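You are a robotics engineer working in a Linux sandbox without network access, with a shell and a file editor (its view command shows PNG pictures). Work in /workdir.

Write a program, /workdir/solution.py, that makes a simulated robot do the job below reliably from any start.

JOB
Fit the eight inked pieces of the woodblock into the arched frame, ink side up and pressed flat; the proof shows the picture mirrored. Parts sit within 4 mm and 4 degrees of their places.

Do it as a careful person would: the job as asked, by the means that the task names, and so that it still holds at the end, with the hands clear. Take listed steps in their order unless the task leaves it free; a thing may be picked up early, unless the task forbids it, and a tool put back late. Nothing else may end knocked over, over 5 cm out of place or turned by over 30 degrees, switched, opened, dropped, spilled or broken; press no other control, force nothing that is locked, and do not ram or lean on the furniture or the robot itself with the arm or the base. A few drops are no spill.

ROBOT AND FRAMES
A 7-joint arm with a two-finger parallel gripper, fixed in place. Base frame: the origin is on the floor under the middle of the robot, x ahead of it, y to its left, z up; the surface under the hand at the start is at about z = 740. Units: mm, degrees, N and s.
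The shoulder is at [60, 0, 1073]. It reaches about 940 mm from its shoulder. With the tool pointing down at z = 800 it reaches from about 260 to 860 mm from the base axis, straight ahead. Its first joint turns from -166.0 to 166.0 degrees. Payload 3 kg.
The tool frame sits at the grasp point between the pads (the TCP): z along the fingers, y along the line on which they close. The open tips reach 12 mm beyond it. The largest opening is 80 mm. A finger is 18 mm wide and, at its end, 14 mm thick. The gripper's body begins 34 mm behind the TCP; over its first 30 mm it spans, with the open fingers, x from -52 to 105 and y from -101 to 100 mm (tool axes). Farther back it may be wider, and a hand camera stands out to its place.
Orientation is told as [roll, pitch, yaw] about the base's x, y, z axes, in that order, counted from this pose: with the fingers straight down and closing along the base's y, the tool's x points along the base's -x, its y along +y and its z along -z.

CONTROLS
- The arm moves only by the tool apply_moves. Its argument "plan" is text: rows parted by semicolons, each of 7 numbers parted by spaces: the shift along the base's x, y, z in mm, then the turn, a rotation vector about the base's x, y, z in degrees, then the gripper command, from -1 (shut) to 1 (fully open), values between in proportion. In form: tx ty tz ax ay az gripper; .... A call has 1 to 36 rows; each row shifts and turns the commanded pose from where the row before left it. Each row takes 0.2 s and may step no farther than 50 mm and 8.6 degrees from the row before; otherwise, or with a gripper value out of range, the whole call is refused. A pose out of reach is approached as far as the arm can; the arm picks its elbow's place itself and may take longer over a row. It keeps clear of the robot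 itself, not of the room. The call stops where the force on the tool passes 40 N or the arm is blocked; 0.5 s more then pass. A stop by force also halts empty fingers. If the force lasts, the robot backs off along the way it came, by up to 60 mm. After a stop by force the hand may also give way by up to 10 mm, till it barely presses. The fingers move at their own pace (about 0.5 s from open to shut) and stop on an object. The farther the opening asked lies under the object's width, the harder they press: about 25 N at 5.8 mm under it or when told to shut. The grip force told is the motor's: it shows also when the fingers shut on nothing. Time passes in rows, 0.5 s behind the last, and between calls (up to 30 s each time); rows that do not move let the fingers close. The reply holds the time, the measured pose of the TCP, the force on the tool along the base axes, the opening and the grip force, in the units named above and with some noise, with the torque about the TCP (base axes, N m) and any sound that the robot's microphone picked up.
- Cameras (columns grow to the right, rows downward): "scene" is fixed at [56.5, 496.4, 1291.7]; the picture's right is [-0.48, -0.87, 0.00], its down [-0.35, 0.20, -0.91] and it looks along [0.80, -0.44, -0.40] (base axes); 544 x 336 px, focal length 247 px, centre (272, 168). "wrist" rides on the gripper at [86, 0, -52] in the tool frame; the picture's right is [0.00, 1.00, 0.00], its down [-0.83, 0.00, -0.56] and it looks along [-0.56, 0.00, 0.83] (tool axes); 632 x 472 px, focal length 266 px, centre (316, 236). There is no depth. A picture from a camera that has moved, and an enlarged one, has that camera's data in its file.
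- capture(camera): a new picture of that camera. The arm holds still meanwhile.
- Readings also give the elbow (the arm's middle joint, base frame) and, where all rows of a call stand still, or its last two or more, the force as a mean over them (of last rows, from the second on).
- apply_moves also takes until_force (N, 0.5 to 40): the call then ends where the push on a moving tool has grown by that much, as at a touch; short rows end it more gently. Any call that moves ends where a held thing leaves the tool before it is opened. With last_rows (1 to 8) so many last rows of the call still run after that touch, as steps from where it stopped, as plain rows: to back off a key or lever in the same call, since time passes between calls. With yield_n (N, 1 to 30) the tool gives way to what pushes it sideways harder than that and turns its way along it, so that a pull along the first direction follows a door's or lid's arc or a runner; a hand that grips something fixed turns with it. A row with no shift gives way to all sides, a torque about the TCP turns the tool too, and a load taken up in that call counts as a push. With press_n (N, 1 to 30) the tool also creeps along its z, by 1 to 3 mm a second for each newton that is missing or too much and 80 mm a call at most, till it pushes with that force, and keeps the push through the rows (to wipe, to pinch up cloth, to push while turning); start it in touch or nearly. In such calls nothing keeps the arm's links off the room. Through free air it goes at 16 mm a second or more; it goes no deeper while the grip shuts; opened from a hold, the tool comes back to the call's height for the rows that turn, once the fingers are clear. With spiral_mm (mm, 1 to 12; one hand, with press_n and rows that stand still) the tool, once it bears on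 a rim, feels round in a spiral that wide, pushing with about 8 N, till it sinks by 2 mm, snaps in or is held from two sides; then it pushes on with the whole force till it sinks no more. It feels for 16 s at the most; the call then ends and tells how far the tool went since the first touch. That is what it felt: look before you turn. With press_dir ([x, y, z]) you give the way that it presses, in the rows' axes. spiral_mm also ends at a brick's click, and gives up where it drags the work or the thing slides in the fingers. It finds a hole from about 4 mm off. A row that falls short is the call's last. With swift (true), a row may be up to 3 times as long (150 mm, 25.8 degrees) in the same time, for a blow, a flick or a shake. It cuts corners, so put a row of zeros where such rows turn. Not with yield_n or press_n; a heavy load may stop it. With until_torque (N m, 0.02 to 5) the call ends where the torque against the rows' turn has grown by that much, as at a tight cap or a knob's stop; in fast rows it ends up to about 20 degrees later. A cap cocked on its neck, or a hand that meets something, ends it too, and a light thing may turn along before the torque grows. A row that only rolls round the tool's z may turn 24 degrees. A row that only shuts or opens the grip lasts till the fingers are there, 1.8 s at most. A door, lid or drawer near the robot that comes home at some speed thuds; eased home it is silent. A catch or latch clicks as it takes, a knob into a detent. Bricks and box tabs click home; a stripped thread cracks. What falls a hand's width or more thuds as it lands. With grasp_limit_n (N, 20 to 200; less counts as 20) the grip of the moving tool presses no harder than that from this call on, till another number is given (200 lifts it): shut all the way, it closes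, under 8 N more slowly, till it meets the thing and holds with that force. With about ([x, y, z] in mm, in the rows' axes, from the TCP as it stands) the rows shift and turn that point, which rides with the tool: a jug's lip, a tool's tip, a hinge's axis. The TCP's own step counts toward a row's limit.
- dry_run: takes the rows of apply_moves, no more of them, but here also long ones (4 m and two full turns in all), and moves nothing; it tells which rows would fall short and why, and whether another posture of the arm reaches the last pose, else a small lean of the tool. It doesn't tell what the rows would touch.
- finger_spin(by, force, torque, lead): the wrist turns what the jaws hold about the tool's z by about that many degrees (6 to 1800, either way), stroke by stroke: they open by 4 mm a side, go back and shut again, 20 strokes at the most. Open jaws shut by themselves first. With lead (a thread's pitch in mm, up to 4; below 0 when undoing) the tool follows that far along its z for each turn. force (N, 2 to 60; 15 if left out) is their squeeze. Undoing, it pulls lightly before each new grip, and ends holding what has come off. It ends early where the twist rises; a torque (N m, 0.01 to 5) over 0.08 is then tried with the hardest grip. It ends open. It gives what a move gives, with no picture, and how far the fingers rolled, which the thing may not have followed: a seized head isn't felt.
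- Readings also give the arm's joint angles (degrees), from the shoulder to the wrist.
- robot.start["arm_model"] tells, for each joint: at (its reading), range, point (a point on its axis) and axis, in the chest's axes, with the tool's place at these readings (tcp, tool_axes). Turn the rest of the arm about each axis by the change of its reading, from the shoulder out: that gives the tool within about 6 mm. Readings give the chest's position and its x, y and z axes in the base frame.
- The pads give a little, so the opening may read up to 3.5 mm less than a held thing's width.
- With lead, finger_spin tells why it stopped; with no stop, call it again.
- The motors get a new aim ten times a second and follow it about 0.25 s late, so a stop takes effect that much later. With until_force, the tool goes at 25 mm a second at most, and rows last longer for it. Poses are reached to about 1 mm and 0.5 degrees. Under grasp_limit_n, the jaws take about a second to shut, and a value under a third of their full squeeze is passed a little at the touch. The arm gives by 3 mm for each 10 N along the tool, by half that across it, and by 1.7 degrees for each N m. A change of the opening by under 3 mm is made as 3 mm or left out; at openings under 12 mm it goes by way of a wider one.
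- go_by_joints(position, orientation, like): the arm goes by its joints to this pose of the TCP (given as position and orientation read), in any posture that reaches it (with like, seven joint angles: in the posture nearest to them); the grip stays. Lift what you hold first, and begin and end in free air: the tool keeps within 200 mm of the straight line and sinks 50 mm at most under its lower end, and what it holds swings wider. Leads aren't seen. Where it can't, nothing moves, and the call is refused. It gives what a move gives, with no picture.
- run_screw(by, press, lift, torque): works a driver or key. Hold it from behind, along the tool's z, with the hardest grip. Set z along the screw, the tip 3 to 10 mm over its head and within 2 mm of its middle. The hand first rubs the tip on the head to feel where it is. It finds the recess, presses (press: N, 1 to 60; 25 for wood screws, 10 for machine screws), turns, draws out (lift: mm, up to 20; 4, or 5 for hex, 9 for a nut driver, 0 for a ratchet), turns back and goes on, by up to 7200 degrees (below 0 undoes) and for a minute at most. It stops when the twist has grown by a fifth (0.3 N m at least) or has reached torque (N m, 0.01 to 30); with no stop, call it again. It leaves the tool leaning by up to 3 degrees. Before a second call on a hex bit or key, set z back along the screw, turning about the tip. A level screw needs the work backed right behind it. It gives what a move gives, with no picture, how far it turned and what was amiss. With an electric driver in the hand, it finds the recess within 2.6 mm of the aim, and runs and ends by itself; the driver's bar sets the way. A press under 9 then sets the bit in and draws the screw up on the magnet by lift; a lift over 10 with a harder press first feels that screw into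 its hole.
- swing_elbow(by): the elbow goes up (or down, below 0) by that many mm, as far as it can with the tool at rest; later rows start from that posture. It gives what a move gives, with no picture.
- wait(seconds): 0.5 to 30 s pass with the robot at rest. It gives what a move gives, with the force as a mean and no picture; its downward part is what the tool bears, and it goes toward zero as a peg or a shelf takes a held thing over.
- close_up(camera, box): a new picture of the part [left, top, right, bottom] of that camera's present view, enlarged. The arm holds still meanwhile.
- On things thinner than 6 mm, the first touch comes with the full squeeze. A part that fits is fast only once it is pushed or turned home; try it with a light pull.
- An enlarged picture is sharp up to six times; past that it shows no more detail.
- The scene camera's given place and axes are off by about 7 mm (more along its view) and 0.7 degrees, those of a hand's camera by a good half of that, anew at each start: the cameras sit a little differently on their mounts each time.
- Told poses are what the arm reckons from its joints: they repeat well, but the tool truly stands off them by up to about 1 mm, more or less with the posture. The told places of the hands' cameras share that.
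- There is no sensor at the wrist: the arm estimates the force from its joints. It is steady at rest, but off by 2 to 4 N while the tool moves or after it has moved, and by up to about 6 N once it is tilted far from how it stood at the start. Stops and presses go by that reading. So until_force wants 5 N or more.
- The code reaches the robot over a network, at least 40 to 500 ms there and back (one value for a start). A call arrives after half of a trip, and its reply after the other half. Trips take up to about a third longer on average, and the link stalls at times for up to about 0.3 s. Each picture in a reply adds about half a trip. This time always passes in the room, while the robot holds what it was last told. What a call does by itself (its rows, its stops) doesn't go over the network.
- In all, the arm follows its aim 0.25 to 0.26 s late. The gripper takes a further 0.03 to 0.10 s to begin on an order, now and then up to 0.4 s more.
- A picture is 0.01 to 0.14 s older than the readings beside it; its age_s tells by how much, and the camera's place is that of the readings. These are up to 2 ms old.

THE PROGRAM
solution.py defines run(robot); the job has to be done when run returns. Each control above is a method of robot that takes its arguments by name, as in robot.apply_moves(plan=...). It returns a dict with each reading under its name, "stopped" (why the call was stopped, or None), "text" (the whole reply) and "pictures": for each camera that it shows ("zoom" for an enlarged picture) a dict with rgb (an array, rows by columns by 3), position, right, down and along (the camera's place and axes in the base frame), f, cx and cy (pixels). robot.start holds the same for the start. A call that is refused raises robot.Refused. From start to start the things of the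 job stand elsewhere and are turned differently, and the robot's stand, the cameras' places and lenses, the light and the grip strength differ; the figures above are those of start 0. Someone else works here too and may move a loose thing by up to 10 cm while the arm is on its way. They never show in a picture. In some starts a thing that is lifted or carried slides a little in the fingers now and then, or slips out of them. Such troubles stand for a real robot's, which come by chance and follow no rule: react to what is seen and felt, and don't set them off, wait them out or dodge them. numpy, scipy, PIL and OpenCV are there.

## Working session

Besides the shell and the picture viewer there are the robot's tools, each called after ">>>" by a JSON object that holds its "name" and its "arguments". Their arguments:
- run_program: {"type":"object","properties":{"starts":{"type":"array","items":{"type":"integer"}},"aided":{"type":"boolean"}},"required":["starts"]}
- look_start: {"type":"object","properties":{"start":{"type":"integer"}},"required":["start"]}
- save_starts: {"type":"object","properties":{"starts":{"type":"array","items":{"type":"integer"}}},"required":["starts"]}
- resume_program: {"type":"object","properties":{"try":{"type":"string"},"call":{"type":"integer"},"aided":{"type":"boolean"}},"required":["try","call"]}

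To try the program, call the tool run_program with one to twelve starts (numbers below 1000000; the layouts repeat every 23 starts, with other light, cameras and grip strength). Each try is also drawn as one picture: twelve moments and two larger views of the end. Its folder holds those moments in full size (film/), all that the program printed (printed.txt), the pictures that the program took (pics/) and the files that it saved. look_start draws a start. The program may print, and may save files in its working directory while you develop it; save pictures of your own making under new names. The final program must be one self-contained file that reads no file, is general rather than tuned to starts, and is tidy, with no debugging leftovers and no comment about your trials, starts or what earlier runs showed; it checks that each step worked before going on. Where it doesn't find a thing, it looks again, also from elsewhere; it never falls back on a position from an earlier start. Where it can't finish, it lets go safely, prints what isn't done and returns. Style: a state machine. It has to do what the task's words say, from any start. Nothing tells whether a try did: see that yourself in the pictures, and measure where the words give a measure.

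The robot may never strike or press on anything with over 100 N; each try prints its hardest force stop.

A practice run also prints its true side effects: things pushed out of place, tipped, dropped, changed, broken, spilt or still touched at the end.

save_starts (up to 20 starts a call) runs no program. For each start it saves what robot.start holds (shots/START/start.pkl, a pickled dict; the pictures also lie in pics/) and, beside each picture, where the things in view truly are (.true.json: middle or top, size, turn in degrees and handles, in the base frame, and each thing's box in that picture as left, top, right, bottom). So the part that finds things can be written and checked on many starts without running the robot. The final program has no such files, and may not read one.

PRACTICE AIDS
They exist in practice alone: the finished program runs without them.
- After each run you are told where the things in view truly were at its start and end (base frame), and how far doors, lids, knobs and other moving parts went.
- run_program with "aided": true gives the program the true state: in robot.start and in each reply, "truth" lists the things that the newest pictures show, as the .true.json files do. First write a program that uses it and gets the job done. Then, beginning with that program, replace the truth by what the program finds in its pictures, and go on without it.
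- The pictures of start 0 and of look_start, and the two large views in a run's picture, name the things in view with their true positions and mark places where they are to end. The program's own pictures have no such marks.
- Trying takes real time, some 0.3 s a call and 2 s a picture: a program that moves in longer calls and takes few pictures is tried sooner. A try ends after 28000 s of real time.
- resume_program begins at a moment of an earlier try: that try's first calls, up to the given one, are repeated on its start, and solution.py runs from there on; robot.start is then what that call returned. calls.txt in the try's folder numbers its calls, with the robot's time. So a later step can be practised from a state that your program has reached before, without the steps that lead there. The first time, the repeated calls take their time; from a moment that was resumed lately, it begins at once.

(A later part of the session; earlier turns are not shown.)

>>> {"name": "run_program", "arguments": {"starts": [309,311,312,313,314,315,316,317,318,319,320,321], "aided": true}}

```text
start 309: the program ran to its end; ended at 1280 s after 555 calls; force stops 0; side effects: none; picture: runs/027_start309/film.png
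truly, at the start (base frame, mm): arched block frame middle [619.0, 36.0, 762.0], turned -90.0 degrees; street piece middle [526.0, 334.0, 763.0], turned 8.0 degrees; stepped house piece middle [699.0, -321.0, 763.0], turned 74.0 degrees; low house piece middle [792.0, 167.0, 763.0], turned 91.0 degrees; tree piece middle [460.0, -88.0, 751.0], turned 73.0 degrees; sun piece middle [471.0, -237.0, 751.0], turned 128.0 degrees; day sky piece middle [743.0, 286.0, 763.0], turned 82.0 degrees; evening sky piece middle [798.0, 76.0, 763.0], turned -180.0 degrees
truly, at the end (base frame, mm): arched block frame middle [620.0, 36.0, 762.0], turned -90.0 degrees; street piece middle [563.0, 36.0, 772.0], turned -90.0 degrees; gabled house piece middle [608.0, 112.0, 772.0], turned -90.0 degrees; stepped house piece middle [610.0, 65.0, 772.0], turned -90.0 degrees; low house piece middle [600.0, 16.0, 772.0], turned -90.0 degrees; tree piece middle [611.0, -37.0, 772.0], turned -90.0 degrees; sun piece middle [645.0, 16.0, 772.0], turned -90.0 degrees; day sky piece middle [658.0, 75.0, 772.0], turned -90.0 degrees; evening sky piece middle [853.0, 67.0, 751.0], turned -111.0 degrees; inking board middle [677.0, 36.0, 746.0], turned -90.0 degrees; yellow t-shirt middle [998.0, -80.0, 762.0], its own corners (two of the hem, then the upper outer ends) [[1049.0, -57.0, 743.0], [994.0, -86.0, 742.0], [966.0, -18.0, 741.0], [1042.0, -195.0, 741.0]], the middle of its top edge [953.0, -115.0, 742.0], 22% lying open
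seated 7 pics 214 real 1573 DROP:stre recover:stre>find_pieces DROP:low  recover:low >find_pieces choose:step>nudge nudge:step>check choose:step>nudge nudge:step>check approach:day >find_pieces DROP:even recover:even>find_pieces choose:day >nudge nudge:day >check take:even>set_aside

start 311: the program ran to its end; ended at 724 s after 344 calls; force stops 0; side effects: none; picture: runs/027_start311/film.png
truly, at the start (base frame, mm): arched block frame middle [568.0, 50.0, 762.0], turned -90.0 degrees; street piece middle [497.0, 305.0, 763.0], turned 88.0 degrees; gabled house piece middle [587.0, 334.0, 763.0], turned -176.0 degrees; stepped house piece middle [580.0, -210.0, 763.0], turned 127.0 degrees; low house piece middle [587.0, 217.0, 763.0], turned -108.0 degrees; tree piece middle [427.0, -45.0, 751.0], turned 95.0 degrees; sun piece middle [489.0, -303.0, 763.0], turned 175.0 degrees; day sky piece middle [727.0, 289.0, 763.0], turned 29.0 degrees; evening sky piece middle [758.0, 7.0, 763.0], turned 38.0 degrees; inking board middle [625.0, 50.0, 746.0], turned -90.0 degrees
truly, at the end (base frame, mm): arched block frame middle [568.0, 50.0, 762.0], turned -90.0 degrees; street piece middle [511.0, 50.0, 772.0], turned -90.0 degrees; gabled house piece middle [556.0, 126.0, 772.0], turned -90.0 degrees; stepped house piece middle [558.0, 80.0, 772.0], turned -89.0 degrees; low house piece middle [548.0, 30.0, 772.0], turned -89.0 degrees; tree piece middle [560.0, -24.0, 772.0], turned -90.0 degrees; sun piece middle [594.0, 31.0, 772.0], turned -90.0 degrees; day sky piece middle [607.0, 91.0, 772.0], turned -90.0 degrees; evening sky piece middle [610.0, -10.0, 772.0], turned -90.0 degrees; inking board middle [625.0, 50.0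, 746.0], turned -90.0 degrees; yellow t-shirt middle [948.0, -80.0, 762.0], its own corners (two of the hem, then the upper outer ends) [[999.0, -57.0, 743.0], [944.0, -86.0, 742.0], [916.0, -18.0, 741.0], [992.0, -195.0, 741.0]], the middle of its top edge [903.0, -115.0, 742.0], 22% lying open; woodcut proof middle [961.0, 256.0, 860.0], turned -91.0 degrees
seated 8 pics 97 real 947 press:stre>check press:gabl>check choose:gabl>nudge nudge:gabl>check DROP:tree recover:tree>find_pieces DROP:even recover:even>find_pieces lower:even>align DROP:sun recover:sun>find_pieces

start 312: the program ran to its end; ended at 942 s after 460 calls; force stops 1, the hardest at 40 N; side effects: none; picture: runs/027_start312/film.png
truly, at the start (base frame, mm): arched block frame middle [568.0, -100.0, 762.0], turned -90.0 degrees; street piece middle [497.0, 155.0, 763.0], turned 88.0 degrees; gabled house piece middle [584.0, 292.0, 760.0], turned 161.0 degrees; stepped house piece middle [773.0, -338.0, 763.0], turned -140.0 degrees; low house piece middle [583.0, 95.0, 763.0], turned -78.0 degrees; tree piece middle [421.0, -120.0, 751.0], turned 8.0 degrees; sun piece middle [507.0, -486.0, 761.0], turned -161.0 degrees; day sky piece middle [691.0, 150.0, 763.0], turned 82.0 degrees; evening sky piece middle [728.0, -73.0, 763.0], turned -37.0 degrees; inking board middle [625.0, -100.0, 746.0], turned -90.0 degrees
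truly, at the end (base frame, mm): arched block frame middle [568.0, -100.0, 762.0], turned -90.0 degrees; street piece middle [511.0, -100.0, 772.0], turned -90.0 degrees; gabled house piece middle [556.0, -24.0, 772.0], turned -90.0 degrees; stepped house piece middle [558.0, -71.0, 772.0], turned -89.0 degrees; low house piece middle [548.0, -121.0, 772.0], turned -90.0 degrees; tree piece middle [560.0, -173.0, 772.0], turned -90.0 degrees; sun piece middle [594.0, -120.0, 772.0], turned -90.0 degrees; day sky piece middle [607.0, -60.0, 772.0], turned -90.0 degrees; evening sky piece middle [610.0, -160.0, 772.0], turned -90.0 degrees; inking board middle [625.0, -100.0, 746.0], turned -90.0 degrees; yellow t-shirt middle [948.0, -230.0, 762.0], its own corners (two of the hem, then the upper outer ends) [[999.0, -207.0, 743.0], [944.0, -236.0, 742.0], [916.0, -168.0, 741.0], [992.0, -345.0, 741.0]], the middle of its top edge [903.0, -265.0, 742.0], 22% lying open; woodcut proof middle [963.0, 79.0, 860.0], turned -104.0 degrees
seated 8 pics 159 real 1299 DROP:stre recover:stre>find_pieces unwind press:stre>check choose:stre>nudge nudge:stre>check DROP:gabl recover:gabl>find_pieces unwind choose:tree>nudge nudge:tree>check press:step>check choose:step>nudge nudge:step>check

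start 313: the program ran to its end; ended at 745 s after 375 calls; force stops 0; side effects: none; picture: runs/027_start313/film.png
truly, at the start (base frame, mm): arched block frame middle [618.0, 0.0, 762.0], turned -90.0 degrees; street piece middle [547.0, 255.0, 763.0], turned 88.0 degrees; gabled house piece middle [627.0, 315.0, 763.0], turned -172.0 degrees; stepped house piece middle [490.0, -288.0, 751.0], turned -177.0 degrees; low house piece middle [633.0, 195.0, 763.0], turned -78.0 degrees; tree piece middle [509.0, -196.0, 761.0], turned -99.0 degrees; sun piece middle [641.0, -375.0, 763.0], turned -69.0 degrees; day sky piece middle [768.0, 241.0, 763.0], turned -125.0 degrees; evening sky piece middle [792.0, -195.0, 763.0], turned 123.0 degrees; inking board middle [675.0, 0.0, 746.0], turned -90.0 degrees
truly, at the end (base frame, mm): arched block frame middle [618.0, 0.0, 762.0], turned -90.0 degrees; street piece middle [561.0, 0.0, 772.0], turned -90.0 degrees; gabled house piece middle [605.0, 76.0, 772.0], turned -90.0 degrees; stepped house piece middle [607.0, 29.0, 772.0], turned -90.0 degrees; low house piece middle [599.0, -20.0, 772.0], turned -90.0 degrees; tree piece middle [610.0, -74.0, 772.0], turned -90.0 degrees; sun piece middle [644.0, -20.0, 772.0], turned -90.0 degrees; day sky piece middle [658.0, 40.0, 772.0], turned -90.0 degrees; evening sky piece middle [660.0, -61.0, 772.0], turned -90.0 degrees; inking board middle [675.0, 0.0, 746.0], turned -90.0 degrees; yellow t-shirt middle [998.0, -130.0, 762.0], its own corners (two of the hem, then the upper outer ends) [[1049.0, -107.0, 743.0], [994.0, -136.0, 742.0], [966.0, -68.0, 741.0], [1042.0, -245.0, 741.0]], the middle of its top edge [953.0, -165.0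, 742.0], 22% lying open; woodcut proof middle [996.0, 240.0, 860.0], turned -76.0 degrees
seated 8 pics 111 real 969 close_in:stre>approach DROP:gabl recover:gabl>find_pieces DROP:day  recover:day >find_pieces take:day >set_aside set_aside:day >push_over push_over:day >find_pieces take:day >set_aside set_aside:day >push_over push_over:day >find_pieces DROP:even recover:even>find_pieces

start 314: the program ran to its end; ended at 776 s after 349 calls; force stops 0; side effects: none; picture: runs/027_start314/film.png
truly, at the start (base frame, mm): arched block frame middle [622.0, 14.0, 762.0], turned -90.0 degrees; street piece middle [451.0, 276.0, 751.0], turned 57.0 degrees; gabled house piece middle [685.0, 388.0, 763.0], turned 23.0 degrees; stepped house piece middle [753.0, -286.0, 763.0], turned 148.0 degrees; low house piece middle [776.0, 65.0, 763.0], turned -110.0 degrees; tree piece middle [519.0, -173.0, 761.0], turned 180.0 degrees; sun piece middle [629.0, -350.0, 763.0], turned 91.0 degrees; day sky piece middle [763.0, 235.0, 763.0], turned -45.0 degrees; evening sky piece middle [800.0, -134.0, 763.0], turned -57.0 degrees; inking board middle [679.0, 14.0, 746.0], turned -90.0 degrees
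truly, at the end (base frame, mm): arched block frame middle [623.0, 14.0, 762.0], turned -90.0 degrees; street piece middle [566.0, 13.0, 772.0], turned -89.0 degrees; gabled house piece middle [610.0, 90.0, 772.0], turned -90.0 degrees; stepped house piece middle [612.0, 43.0, 772.0], turned -90.0 degrees; low house piece middle [603.0, -8.0, 772.0], turned -90.0 degrees; tree piece middle [615.0, -60.0, 772.0], turned -90.0 degrees; sun piece middle [648.0, -7.0, 772.0], turned -89.0 degrees; day sky piece middle [661.0, 54.0, 772.0], turned -90.0 degrees; evening sky piece middle [664.0, -47.0, 772.0], turned -90.0 degrees; inking board middle [680.0, 14.0, 746.0], turned -90.0 degrees; woodcut proof middle [1009.0, 191.0, 860.0], turned -69.0 degrees; yellow t-shirt middle [998.0, -130.0, 762.0], its own corners (two of the hem, then the upper outer ends) [[1049.0, -107.0, 743.0], [994.0, -136.0, 742.0], [966.0, -68.0, 741.0], [1042.0, -245.0, 741.0]], the middle of its top edge [953.0, -165.0, 742.0], 22% lying open
seated 8 pics 113 real 1153 DROP:low  recover:low >find_pieces DROP:day  recover:day >find_pieces DROP:sun recover:sun>find_pieces

start 315: the program ran to its end; ended at 1007 s after 438 calls; force stops 0; side effects: none; picture: runs/027_start315/film.png
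truly, at the start (base frame, mm): arched block frame middle [510.0, 434.0, 762.0], turned -45.0 degrees; street piece middle [206.0, 539.0, 759.0], turned 53.0 degrees; gabled house piece middle [238.0, 684.0, 763.0], turned -49.0 degrees; stepped house piece middle [834.0, 358.0, 763.0], turned -76.0 degrees; low house piece middle [539.0, 642.0, 763.0], turned 129.0 degrees; tree piece middle [501.0, 211.0, 751.0], turned 120.0 degrees; sun piece middle [696.0, 127.0, 763.0], turned -163.0 degrees; day sky piece middle [419.0, 697.0, 763.0], turned 127.0 degrees; evening sky piece middle [664.0, 566.0, 763.0], turned 38.0 degrees; inking board middle [550.0, 475.0, 746.0], turned -45.0 degrees
truly, at the end (base frame, mm): arched block frame middle [510.0, 434.0, 762.0], turned -45.0 degrees; street piece middle [470.0, 394.0, 772.0], turned -45.0 degrees; gabled house piece middle [447.0, 479.0, 772.0], turned -44.0 degrees; stepped house piece middle [482.0, 447.0, 772.0], turned -44.0 degrees; low house piece middle [510.0, 406.0, 772.0], turned -45.0 degrees; tree piece middle [556.0, 377.0, 772.0], turned -45.0 degrees; sun piece middle [543.0, 438.0, 772.0], turned -44.0 degrees; day sky piece middle [508.0, 490.0, 772.0], turned -44.0 degrees; evening sky piece middle [582.0, 421.0, 772.0], turned -45.0 degrees; inking board middle [550.0, 475.0, 746.0], turned -45.0 degrees; yellow t-shirt middle [869.0, 614.0, 762.0], its own corners (two of the hem, then the upper outer ends) [[888.0, 666.0, 743.0], [870.0, 607.0, 742.0], [802.0, 635.0, 741.0], [981.0, 563.0, 741.0]], the middle of its top edge [861.0, 557.0, 742.0], 22% lying open; woodcut proof middle [559.0, 855.0, 860.0], turned -49.0 degrees
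seated 8 pics 169 real 1375 close_in:stre>approach approach:stre>find_pieces carry:gabl!slip recover:gabl>find_pieces DROP:tree recover:tree>find_pieces approach:step>choose DROP:step recover:step>find_pieces DROP:day  recover:day >find_pieces press:day >check

start 316: the program ran to its end; ended at 805 s after 381 calls; force stops 0; side effects: none; picture: runs/027_start316/film.png
truly, at the start (base frame, mm): arched block frame middle [627.0, 144.0, 762.0], turned -89.0 degrees; street piece middle [567.0, 477.0, 763.0], turned 87.0 degrees; gabled house piece middle [649.0, 536.0, 759.0], turned -83.0 degrees; stepped house piece middle [607.0, -241.0, 762.0], turned 9.0 degrees; low house piece middle [674.0, 344.0, 763.0], turned 145.0 degrees; tree piece middle [452.0, -51.0, 751.0], turned 48.0 degrees; sun piece middle [746.0, -266.0, 751.0], turned 74.0 degrees; day sky piece middle [792.0, 392.0, 763.0], turned 169.0 degrees; evening sky piece middle [812.0, 175.0, 763.0], turned -113.0 degrees; inking board middle [684.0, 145.0, 746.0], turned -89.0 degrees
truly, at the end (base frame, mm): arched block frame middle [627.0, 144.0, 762.0], turned -89.0 degrees; street piece middle [570.0, 144.0, 772.0], turned -89.0 degrees; gabled house piece middle [613.0, 220.0, 772.0], turned -89.0 degrees; stepped house piece middle [616.0, 173.0, 772.0], turned -89.0 degrees; low house piece middle [607.0, 123.0, 772.0], turned -89.0 degrees; tree piece middle [620.0, 71.0, 772.0], turned -89.0 degrees; sun piece middle [652.0, 124.0, 772.0], turned -89.0 degrees; day sky piece middle [665.0, 185.0, 772.0], turned -89.0 degrees; evening sky piece middle [669.0, 84.0, 772.0], turned -89.0 degrees; inking board middle [684.0, 145.0, 746.0], turned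 -89.0 degrees; yellow t-shirt middle [998.0, 20.0, 762.0], its own corners (two of the hem, then the upper outer ends) [[1049.0, 43.0, 743.0], [994.0, 14.0, 742.0], [966.0, 82.0, 741.0], [1042.0, -95.0, 741.0]], the middle of its top edge [953.0, -15.0, 742.0], 22% lying open; woodcut proof middle [1002.0, 351.0, 860.0], turned -87.0 degrees
seated 8 pics 121 real 1148 DROP:low  recover:low >find_pieces DROP:day  recover:day >find_pieces take:day >set_aside set_aside:day >find_pieces take:day >set_aside set_aside:day >find_pieces DROP:even recover:even>find_pieces

start 317: the program ran to its end; ended at 1183 s after 547 calls; force stops 0; side effects: none; picture: runs/027_start317/film.png
truly, at the start (base frame, mm): arched block frame middle [618.0, -100.0, 762.0], turned -90.0 degrees; street piece middle [547.0, 155.0, 763.0], turned 88.0 degrees; gabled house piece middle [471.0, 197.0, 751.0], turned -40.0 degrees; stepped house piece middle [791.0, -462.0, 763.0], turned 15.0 degrees; low house piece middle [660.0, 90.0, 763.0], turned -107.0 degrees; tree piece middle [479.0, -335.0, 751.0], turned 9.0 degrees; sun piece middle [698.0, -429.0, 763.0], turned 83.0 degrees; day sky piece middle [782.0, 131.0, 763.0], turned -10.0 degrees; evening sky piece middle [775.0, -19.0, 763.0], turned 48.0 degrees; inking board middle [675.0, -100.0, 746.0], turned -90.0 degrees
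truly, at the end (base frame, mm): arched block frame middle [618.0, -100.0, 762.0], turned -90.0 degrees; street piece middle [562.0, -100.0, 772.0], turned -90.0 degrees; gabled house piece middle [605.0, -24.0, 772.0], turned -90.0 degrees; stepped house piece middle [608.0, -71.0, 772.0], turned -89.0 degrees; low house piece middle [598.0, -120.0, 772.0], turned -90.0 degrees; tree piece middle [610.0, -173.0, 772.0], turned -90.0 degrees; sun piece middle [643.0, -119.0, 772.0], turned -90.0 degrees; day sky piece middle [657.0, -59.0, 772.0], turned -90.0 degrees; evening sky piece middle [659.0, -160.0, 772.0], turned -90.0 degrees; inking board middle [675.0, -100.0, 746.0], turned -90.0 degrees; woodcut proof middle [977.0, 65.0, 860.0], turned -88.0 degrees; yellow t-shirt middle [998.0, -230.0, 762.0], its own corners (two of the hem, then the upper outer ends) [[1049.0, -207.0, 743.0], [994.0, -236.0, 742.0], [966.0, -168.0, 741.0], [1042.0, -345.0, 741.0]], the middle of its top edge [953.0, -265.0, 742.0], 22% lying open
seated 8 pics 186 real 1490 DROP:stre recover:stre>find_pieces take:stre>set_aside set_aside:stre>push_over push_over:stre>find_pieces take:stre>set_aside set_aside:stre!slip recover:stre>find_pieces carry:tree!slip recover:tree>find_pieces close_in:tree>approach align:low >put_back put_back:low >find_pieces choose:low >nudge

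start 318: the program ran to its end; ended at 979 s after 423 calls; force stops 0; side effects: none; picture: runs/027_start318/film.png
truly, at the start (base frame, mm): arched block frame middle [622.0, -83.0, 762.0], turned -5.0 degrees; street piece middle [538.0, 300.0, 763.0], turned -105.0 degrees; gabled house piece middle [709.0, 326.0, 763.0], turned -7.0 degrees; stepped house piece middle [790.0, -386.0, 763.0], turned 170.0 degrees; low house piece middle [810.0, 64.0, 763.0], turned -160.0 degrees; tree piece middle [465.0, -289.0, 751.0], turned -179.0 degrees; sun piece middle [691.0, -360.0, 763.0], turned 60.0 degrees; day sky piece middle [751.0, 173.0, 763.0], turned -30.0 degrees; evening sky piece middle [829.0, -206.0, 763.0], turned 130.0 degrees
truly, at the end (base frame, mm): arched block frame middle [622.0, -83.0, 762.0], turned -5.0 degrees; street piece middle [617.0, -140.0, 772.0], turned -5.0 degrees; gabled house piece middle [546.0, -89.0, 772.0], turned -5.0 degrees; stepped house piece middle [593.0, -91.0, 772.0], turned -5.0 degrees; low house piece middle [641.0, -105.0, 772.0], turned -5.0 degrees; tree piece middle [695.0, -98.0, 772.0], turned -5.0 degrees; sun piece middle [645.0, -60.0, 772.0], turned -6.0 degrees; day sky piece middle [586.0, -41.0, 772.0], turned -5.0 degrees; evening sky piece middle [686.0, -48.0, 772.0], turned -5.0 degrees; inking board middle [675.0, -50.0, 746.0], turned -90.0 degrees; yellow t-shirt middle [998.0, -180.0, 762.0], its own corners (two of the hem, then the upper outer ends) [[1049.0, -157.0, 743.0], [994.0, -186.0, 742.0], [966.0, -118.0, 741.0], [1042.0, -295.0, 741.0]], the middle of its top edge [953.0, -215.0, 742.0], 22% lying open
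seated 8 pics 155 real 1440 lower:stre>align DROP:gabl recover:gabl>find_pieces close_in:gabl>approach approach:gabl>find_pieces DROP:tree recover:tree>find_pieces DROP:low  recover:low >find_pieces

start 319: the program ran to its end; ended at 1041 s after 508 calls; force stops 1, the hardest at 40 N; side effects: none; picture: runs/027_start319/film.png
truly, at the start (base frame, mm): arched block frame middle [568.0, 200.0, 762.0], turned -90.0 degrees; street piece middle [473.0, 531.0, 763.0], turned 66.0 degrees; gabled house piece middle [581.0, 463.0, 763.0], turned 18.0 degrees; stepped house piece middle [591.0, -92.0, 763.0], turned 100.0 degrees; low house piece middle [754.0, 204.0, 763.0], turned -2.0 degrees; tree piece middle [417.0, 283.0, 751.0], turned 35.0 degrees; sun piece middle [437.0, -88.0, 751.0], turned -44.0 degrees; day sky piece middle [713.0, 426.0, 763.0], turned -126.0 degrees; evening sky piece middle [787.0, 106.0, 761.0], turned -43.0 degrees; inking board middle [625.0, 200.0, 746.0], turned -90.0 degrees
truly, at the end (base frame, mm): arched block frame middle [568.0, 200.0, 762.0], turned -90.0 degrees; street piece middle [511.0, 201.0, 772.0], turned -90.0 degrees; gabled house piece middle [555.0, 276.0, 772.0], turned -90.0 degrees; stepped house piece middle [559.0, 229.0, 772.0], turned -90.0 degrees; low house piece middle [548.0, 180.0, 772.0], turned -90.0 degrees; tree piece middle [559.0, 127.0, 772.0], turned -90.0 degrees; sun piece middle [595.0, 180.0, 772.0], turned -90.0 degrees; day sky piece middle [607.0, 240.0, 772.0], turned -90.0 degrees; evening sky piece middle [609.0, 140.0, 772.0], turned -91.0 degrees; inking board middle [625.0, 200.0, 746.0], turned -90.0 degrees; yellow t-shirt middle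 [948.0, 70.0, 762.0], its own corners (two of the hem, then the upper outer ends) [[999.0, 93.0, 743.0], [944.0, 64.0, 742.0], [916.0, 132.0, 741.0], [992.0, -45.0, 741.0]], the middle of its top edge [903.0, 35.0, 742.0], 22% lying open
seated 8 pics 194 real 1499 align:stre>put_back put_back:stre>find_pieces carry:step!slip recover:step>find_pieces DROP:low  recover:low >find_pieces align:low >put_back put_back:low >find_pieces DROP:even recover:even>find_pieces DROP:sun recover:sun>find_pieces unwind

start 320: the program ran to its end; ended at 1013 s after 495 calls; force stops 1, the hardest at 40 N; side effects: none; picture: runs/027_start320/film.png
truly, at the start (base frame, mm): arched block frame middle [503.0, 448.0, 762.0], turned -46.0 degrees; street piece middle [215.0, 647.0, 763.0], turned -2.0 degrees; gabled house piece middle [304.0, 767.0, 763.0], turned -31.0 degrees; stepped house piece middle [620.0, 130.0, 757.0], turned -66.0 degrees; low house piece middle [556.0, 619.0, 763.0], turned -74.0 degrees; tree piece middle [458.0, 258.0, 751.0], turned 109.0 degrees; sun piece middle [776.0, 137.0, 751.0], turned 101.0 degrees; day sky piece middle [407.0, 691.0, 763.0], turned -118.0 degrees; evening sky piece middle [709.0, 503.0, 763.0], turned -43.0 degrees
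truly, at the end (base frame, mm): arched block frame middle [504.0, 448.0, 762.0], turned -46.0 degrees; street piece middle [462.0, 409.0, 772.0], turned -46.0 degrees; gabled house piece middle [442.0, 495.0, 772.0], turned -46.0 degrees; stepped house piece middle [475.0, 462.0, 772.0], turned -46.0 degrees; low house piece middle [502.0, 420.0, 772.0], turned -47.0 degrees; tree piece middle [547.0, 390.0, 772.0], turned -46.0 degrees; sun piece middle [536.0, 452.0, 772.0], turned -46.0 degrees; day sky piece middle [503.0, 504.0, 772.0], turned -46.0 degrees; evening sky piece middle [574.0, 434.0, 772.0], turned -46.0 degrees; inking board middle [545.0, 487.0, 746.0], turned -46.0 degrees; woodcut proof middle [641.0, 844.0, 860.0], turned -31.0 degrees; yellow t-shirt middle [869.0, 614.0, 762.0], its own corners (two of the hem, then the upper outer ends) [[888.0, 666.0, 743.0], [870.0, 607.0, 742.0], [802.0, 635.0, 741.0], [981.0, 563.0, 741.0]], the middle of its top edge [861.0, 557.0, 742.0], 22% lying open
seated 8 pics 177 real 1438 DROP:stre recover:stre>find_pieces DROP:tree recover:tree>find_pieces take:tree>set_aside set_aside:tree>find_pieces take:tree>set_aside set_aside:tree>push_over push_over:tree>find_pieces DROP:step recover:step>find_pieces take:step>set_aside set_aside:step>find_pieces take:step>set_aside

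start 321: the program ran to its end; ended at 1054 s after 444 calls; force stops 0; side effects: none; picture: runs/027_start321/film.png
truly, at the start (base frame, mm): arched block frame middle [575.0, 66.0, 762.0], turned -89.0 degrees; street piece middle [477.0, 379.0, 763.0], turned -112.0 degrees; gabled house piece middle [572.0, 414.0, 763.0], turned -180.0 degrees; stepped house piece middle [717.0, -259.0, 763.0], turned -68.0 degrees; low house piece middle [704.0, 147.0, 763.0], turned -8.0 degrees; tree piece middle [407.0, 30.0, 751.0], turned 31.0 degrees; sun piece middle [661.0, -346.0, 751.0], turned 32.0 degrees; day sky piece middle [711.0, 293.0, 763.0], turned -67.0 degrees; evening sky piece middle [608.0, -162.0, 763.0], turned 24.0 degrees; inking board middle [632.0, 67.0, 746.0], turned -89.0 degrees
truly, at the end (base frame, mm): arched block frame middle [575.0, 66.0, 762.0], turned -89.0 degrees; street piece middle [518.0, 65.0, 772.0], turned -89.0 degrees; gabled house piece middle [563.0, 142.0, 772.0], turned -89.0 degrees; stepped house piece middle [565.0, 95.0, 772.0], turned -89.0 degrees; low house piece middle [556.0, 45.0, 772.0], turned -89.0 degrees; tree piece middle [569.0, -8.0, 772.0], turned -89.0 degrees; sun piece middle [601.0, 47.0, 772.0], turned -89.0 degrees; day sky piece middle [614.0, 107.0, 772.0], turned -89.0 degrees; evening sky piece middle [618.0, 6.0, 772.0], turned -88.0 degrees; inking board middle [632.0, 67.0, 746.0], turned -89.0 degrees; yellow t-shirt middle [948.0, -80.0, 762.0], its own corners (two of the hem, then the upper outer ends) [[999.0, -57.0, 743.0], [944.0, -86.0, 742.0], [916.0, -18.0, 741.0], [992.0, -195.0, 741.0]], the middle of its top edge [903.0, -115.0, 742.0],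 22% lying open; woodcut proof middle [949.0, 316.0, 860.0], turned -105.0 degrees
seated 8 pics 147 real 1313 DROP:tree recover:tree>find_pieces DROP:step recover:step>find_pieces take:step>set_aside set_aside:step>find_pieces take:step>set_aside set_aside:step>push_over push_over:step>find_pieces take:step!slip recover:step>find_pieces press:step>check choose:step>nudge nudge:step>check
```

```bash
cd /workdir; grep -v "^     mv" runs/027_start309/trace.txt | grep -A60 "DROP even" | cut -c1-240
```

```text
DROP evening sky [708.3,28.2,872.] 25
[608] recover evening sky -> find_pieces
[610] find_pieces evening sky -> check #91 #92(sun 0.95/1.00 i0.86) #93(even 0.97/0.95 i0.00)
[618] check evening sky -> choose #94(fram 0.99/0.53)(day  0.88/0.77 i0.88)(low  0.90/0.99 i0.73)(step 0.94/0.86 i0.83)(tree 0.81/0.89 i0.79)(gabl 0.99/0.78 i0.68)(stre 0.98/0.79 i0.73) fr [618.84,36.98,-90.28] off st[0.4,0.2,0.1] ga[0.8,-0
[618] choose day sky -> nudge
[631] nudge day sky -> check
[633] check day sky -> choose #95(fram 1.00/0.54)(day  0.89/0.77 i0.86)(low  0.91/0.99 i0.73)(step 0.95/0.86 i0.82)(tree 0.79/0.89 i0.78)(gabl 0.99/0.79 i0.69)(stre 0.98/0.79 i0.74) fr [619.06,36.91,-90.3] off st[0.3,0.2,0.1] ga[0.6,-0.1,-0
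[638] approach evening sky -> close_in #96(even 0.86/0.91 i0.00) piece [799.82,38.5,751.05] tilt 179 r 741 grasp [-8.1,-7.27,-25.64] hd 166 lean 160 roll -0 w 52 c 4.7 tip 80
[642] close_in evening sky -> take #97(even 0.86/0.88)
[648] take evening sky -> set_aside
[660] set_aside evening sky -> find_pieces
[664] find_pieces evening sky -> check #98 #99(sun 0.96/1.00 i0.84) #100(even 0.95/1.00 i0.00)
[672] check evening sky -> choose #101(fram 0.99/0.62)(day  0.89/0.77 i0.86)(low  0.90/0.99 i0.73)(step 0.95/0.86 i0.84)(tree 0.82/0.89 i0.79)(gabl 0.99/0.79 i0.67)(stre 0.98/0.79 i0.72) fr [618.75,36.89,-90.3] off st[0.3,0.3,0.1] ga[0.7,-0
[676] approach evening sky -> approach #102(even 0.97/0.94 i0.00) piece [878.23,72.13,739.14] tilt 179 r 822 grasp [9.53,-4.,-25.64] hd 102 lean 160 roll -0 w 56 c inf tip 80
[678] approach evening sky -> approach #103(even 0.86/0.90 i0.01) piece [877.84,72.67,739.76] tilt 179 r 821 grasp [4.94,-6.19,-25.64] hd 124 lean 160 roll -0 w 65 c 13.5 tip 80
[681] approach evening sky -> approach #104(even 0.93/0.94 i0.00) piece [878.42,72.23,739.32] tilt 179 r 822 grasp [9.53,-4.,-25.64] hd 102 lean 160 roll -0 w 56 c inf tip 80
[683] approach evening sky -> approach #105(even 0.85/0.90 i0.01) piece [877.99,72.55,739.77] tilt 179 r 821 grasp [4.94,-6.19,-25.64] hd 124 lean 160 roll -0 w 65 c 13.6 tip 80
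[686] approach evening sky -> approach #106(even 0.97/0.94 i0.00) piece [878.36,72.1,739.45] tilt 179 r 822 grasp [9.53,-4.,-25.64] hd 102 lean 160 roll -0 w 56 c inf tip 80
[688] approach evening sky -> drag #107(even 0.81/0.90 i0.01) piece [877.94,72.86,739.91] tilt 179 r 821 grasp [4.94,-6.19,-25.64] hd 124 lean 160 roll -0 w 65 c 13.6 tip 80
[708] drag evening sky -> find_pieces
[746] find_pieces evening sky -> check #108 #109(sun 0.95/1.00 i0.87) #110(even 0.78/1.00 i0.00) #111 #112(even 0.74/0.95 i0.00) #113 #114(even 0.63/0.94 i0.01) #115 #116(even 0.91/1.00 i0.00)
[752] check evening sky -> choose #117(fram 0.99/0.53)(day  0.91/0.76 i0.86)(low  0.92/0.99 i0.73)(step 0.95/0.86 i0.84)(tree 0.81/0.89 i0.78)(gabl 0.99/0.79 i0.67)(stre 0.98/0.79 i0.73) fr [618.69,37.38,-90.23] off st[0.4,0.2,0.1] ga[0.7,-
[756] approach evening sky -> close_in #118(even 0.80/0.94 i0.00) piece [855.82,66.32,739.12] tilt 179 r 799 grasp [9.53,-4.,-25.64] hd 102 lean 160 roll -0 w 56 c 5.3 tip 80
[764] close_in evening sky -> approach #119(even 0.58/0.93)
[765] approach evening sky -> close_in #120(even 0.81/0.94 i0.00) piece [855.34,66.42,739.49] tilt 179 r 798 grasp [9.53,-4.,-25.64] hd 102 lean 160 roll -0 w 56 c 5.1 tip 80
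[771] close_in evening sky -> approach #121(even 0.52/0.93)
[772] approach evening sky -> close_in #122(even 0.81/0.94 i0.00) piece [855.38,66.7,739.55] tilt 179 r 798 grasp [9.53,-4.,-25.64] hd 102 lean 160 roll -0 w 56 c 5.2 tip 80
[778] close_in evening sky -> approach #123(even 0.56/0.93)
[779] approach evening sky -> close_in #124(even 0.82/0.94 i0.00) piece [855.7,66.8,739.61] tilt 179 r 799 grasp [9.53,-4.,-25.64] hd 102 lean 160 roll -0 w 56 c 5.1 tip 80
[784] close_in evening sky -> approach #125(even 0.57/0.93)
[785] approach evening sky -> close_in #126(even 0.81/0.94 i0.00) piece [855.22,66.42,739.06] tilt 178 r 798 grasp [9.53,-4.,-25.64] hd 102 lean 160 roll -0 w 56 c 5.1 tip 80
[792] close_in evening sky -> approach #127(even 0.51/0.93)
[794] approach evening sky -> drag #128(even 0.82/0.94 i0.00) piece [855.57,66.51,739.4] tilt 180 r 799 grasp [9.53,-4.,-25.64] hd 102 lean 160 roll -0 w 56 c 5.2 tip 80
[807] drag evening sky -> find_pieces
[915] find_pieces evening sky -> check #129 #130(sun 0.96/1.00 i0.80) #131(even 0.67/0.99 i0.01) #132 #133(even 0.51/0.94 i0.00) #134 #135(even 0.52/1.00 i0.02) #136 #137(even 0.72/0.99 i0.01) #138 #139 #140 #141 #142(even 0.79/0.98 i0.00) 
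[922] check evening sky -> choose #150(fram 0.99/0.54)(day  0.90/0.77 i0.87)(low  0.91/0.99 i0.73)(step 0.95/0.87 i0.84)(tree 0.82/0.89 i0.78)(gabl 0.99/0.79 i0.67)(stre 0.98/0.79 i0.72) fr [618.7,37.26,-90.28] off st[0.3,0.2,0.1] ga[0.7,-0
[928] approach sun -> close_in #151(sun 0.95/0.99) piece [469.61,-238.27,762.13] tilt 1 r 474 grasp [0.,4.07,3.] hd 0 lean 0 roll 0 w 42 c -0.9
[932] close_in sun -> take #152(sun 0.97/0.93)
[938] take sun -> carry
[945] carry sun -> align #153(sun 0.97/0.70) inhand [-0.51,-0.1,0.54,0.91,0.75,0.28] w 41.4
[952] align sun -> align #154(sun 0.96/0.69)(fram 0.95/0.43) err [0.45,0.25,-10.09,0.19,0.31,0.03] entry [-0.5,-0.5] fr [619.35,37.8,-90.28]
[952] align sun -> lower #155(sun 0.91/0.70)(fram 0.96/0.39) err [0.55,0.65,0.51,-0.22,0.05,-0.23] entry [-0.5,-0.5] fr [619.17,37.58,-90.19]
[959] lower sun -> let_go
[962] let_go sun -> check
[966] check sun -> choose #156(fram 0.99/0.65)(sun 0.87/0.83 i0.83)(day  0.94/0.70 i0.86)(low  0.79/0.99 i0.71)(step 0.94/0.88 i0.84)(tree 0.83/0.87 i0.77)(gabl 0.98/0.79 i0.67)(stre 0.99/0.79 i0.73) fr [618.78,37.43,-90.23] off st[0.4,0.2,
[979] press sun -> choose
[979] choose evening sky -> find_pieces
[1082] find_pieces evening sky -> check #157 #158(even 0.68/0.99 i0.01) #159 #160(even 0.52/0.94 i0.02) #161 #162(even 0.53/1.00 i0.01) #163 #164(even 0.69/0.99 i0.00) #165 #166 #167 #168 #169(even 0.80/0.98 i0.00) #170 #171 #172 #173 #174(
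[1088] check evening sky -> choose #177(fram 0.99/0.55)(sun 0.88/0.82 i0.85)(day  0.93/0.69 i0.86)(low  0.81/0.99 i0.72)(step 0.94/0.88 i0.86)(tree 0.83/0.87 i0.78)(gabl 0.98/0.79 i0.67)(stre 0.99/0.79 i0.72) fr [618.86,37.31,-90.32] off st
[1088] choose evening sky -> find_pieces
[1191] find_pieces evening sky -> check #178 #179(even 0.60/1.00 i0.01) #180 #181(even 0.51/0.94 i0.00) #182 #183(even 0.55/0.94 i0.03) #184 #185(even 0.67/0.99 i0.00) #186 #187 #188 #189 #190(even 0.79/0.98 i0.00) #191 #192 #193 #194 #195(
[1197] check evening sky -> choose #198(fram 0.99/0.53)(sun 0.87/0.83 i0.85)(day  0.94/0.69 i0.86)(low  0.85/0.99 i0.72)(step 0.97/0.84 i0.84)(tree 0.83/0.87 i0.78)(gabl 0.99/0.79 i0.67)(stre 0.99/0.79 i0.73) fr [618.97,37.24,-90.29] off st
[1197] choose evening sky -> find_pieces
[1260] find_pieces evening sky -> check #199 #200(even 0.57/1.00 i0.01) #201 #202(even 0.51/0.94 i0.00) #203 #204(even 0.55/0.94 i0.03) #205 #206(even 0.66/0.99 i0.01) #207 #208 #209 #210 #211 #212(even 0.81/0.99 i0.00)
[1276] check evening sky -> choose #213(fram 0.99/0.54)(sun 0.88/0.83 i0.85)(day  0.93/0.70 i0.86)(low  0.72/0.99 i0.72)(step 0.93/0.88 i0.82)(tree 0.83/0.87 i0.77)(gabl 0.92/0.79 i0.64)(stre 0.99/0.79 i0.74) fr [618.77,37.47,-90.21] off st
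[1276] choose evening sky -> None
Not seated: evening sky
EVENTS DROP:stre recover:stre>find_pieces DROP:low  recover:low >find_pieces choose:step>nudge nudge:step>check choose:step>nudge nudge:step>check approach:day >find_pieces DROP:even recover:even>find_pieces choose:day >nudge nudge:day >che
```

```bash
cd /workdir && python vw.py 027_start309 96 100 102 119 131 142 && grep -A8 -E "^\[648\] take|^\[688\]|^\[794\]" runs/027_start309/trace.txt | grep -E "mv|take|drag" | cut -c1-200; cat vw.py t59.py
```

```text
[648] take evening sky -> set_aside
     mv 18 [0.,0.,-35.75] {'until_force': 6} -> [836.9, 8.6, 796.0] F [-0.1, 3.0, -1.3] w 50.9 stopped in row 16: the force on the tool changed by as much as was ask 
[688] approach evening sky -> drag #107(even 0.81/0.90 i0.01) piece [877.94,72.86,739.91] tilt 179 r 821 grasp [4.94,-6.19,-25.64] hd 124 lean 160 roll -0 w 65 c 13.6 tip 80
     mv 36 [0.,0.,-36.] {'until_force': 7.0} -> [871.1, 72.7, 788.2] F [-0.2, 0.0, 3.2] w 0.0  
     mv 10 [0.,0.,-10.] {'until_force': 7.0} -> [870.3, 72.7, 778.3] F [1.4, 0.3, -0.1] w 0.0  
     mv 21 [-59.76,-5.3,0.] {'press_n': 7.0} -> [811.0, 66.3, 764.8] F [-2.6, -0.3, 2.7] w 0.0  
[708] drag evening sky -> find_pieces
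[794] approach evening sky -> drag #128(even 0.82/0.94 i0.00) piece [855.57,66.51,739.4] tilt 180 r 799 grasp [9.53,-4.,-25.64] hd 102 lean 160 roll -0 w 56 c 5.2 tip 80
     mv 36 [0.,0.,-36.] {'until_force': 7.0} -> [856.2, 66.4, 773.6] F [1.4, 1.6, 1.6] w 0.0 stopped in row 23: the force on the tool changed by as much as was ask 
     mv 11 [-29.9,-2.49,0.] {'press_n': 7.0} -> [826.3, 64.7, 773.6] F [3.3, -0.6, 5.7] w 0.0  
[807] drag evening sky -> find_pieces
[932] close_in sun -> take #152(sun 0.97/0.93)
     mv 9 [-0.14,0.13,-18.] {'until_force': 8} -> [467.1, -240.9, 765.5] F [-0.2, 0.9, 3.9] w 54.0  
from dev import *
ims=[]; run=None
for a in sys.argv[1:]:
    if '_' in a: log,V=load(a)
    else: ims.append(show(V[int(a)],1.5))
n=2 if len(ims)<=4 else 3
sheet(ims,min(n,len(ims)),'a.png',None if n==2 else (632,472))
from dev import *
ims=[]
for a in sys.argv[1:]:
    run,i=a.split(':'); run=run.replace('_','_start'); log,V=load(run); d=V[int(i)]; v=view_of(d)
    for r in d['recs']:
        sol=[(SHAPES[k],q) for k,q in r['solids']]
        p=recognise(r['name'],v,r['near'],r['spread'],sol)
        if p is None: continue
        j=judge(alone(PIECES[r['name']]),p,v,sol)
        print(a,r['name'],p[:3,3].round(),round(tilt_of(p)),'m %.2f seen %.2f sup %.2f facing %.2f'%(j.match,j.seen,j.support,v.facing(p)),'ink %.2f wood %.2f'%tuple(Chart(v,p[:3,3],90).share(c,PIECES[r['name']],p) for c in (r['name'],WOOD)))
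        ims.append(draw_probes(v,[(PIECES[r['name']],p)],sol,scale=1))
sheet(ims,3,'a.png')
```

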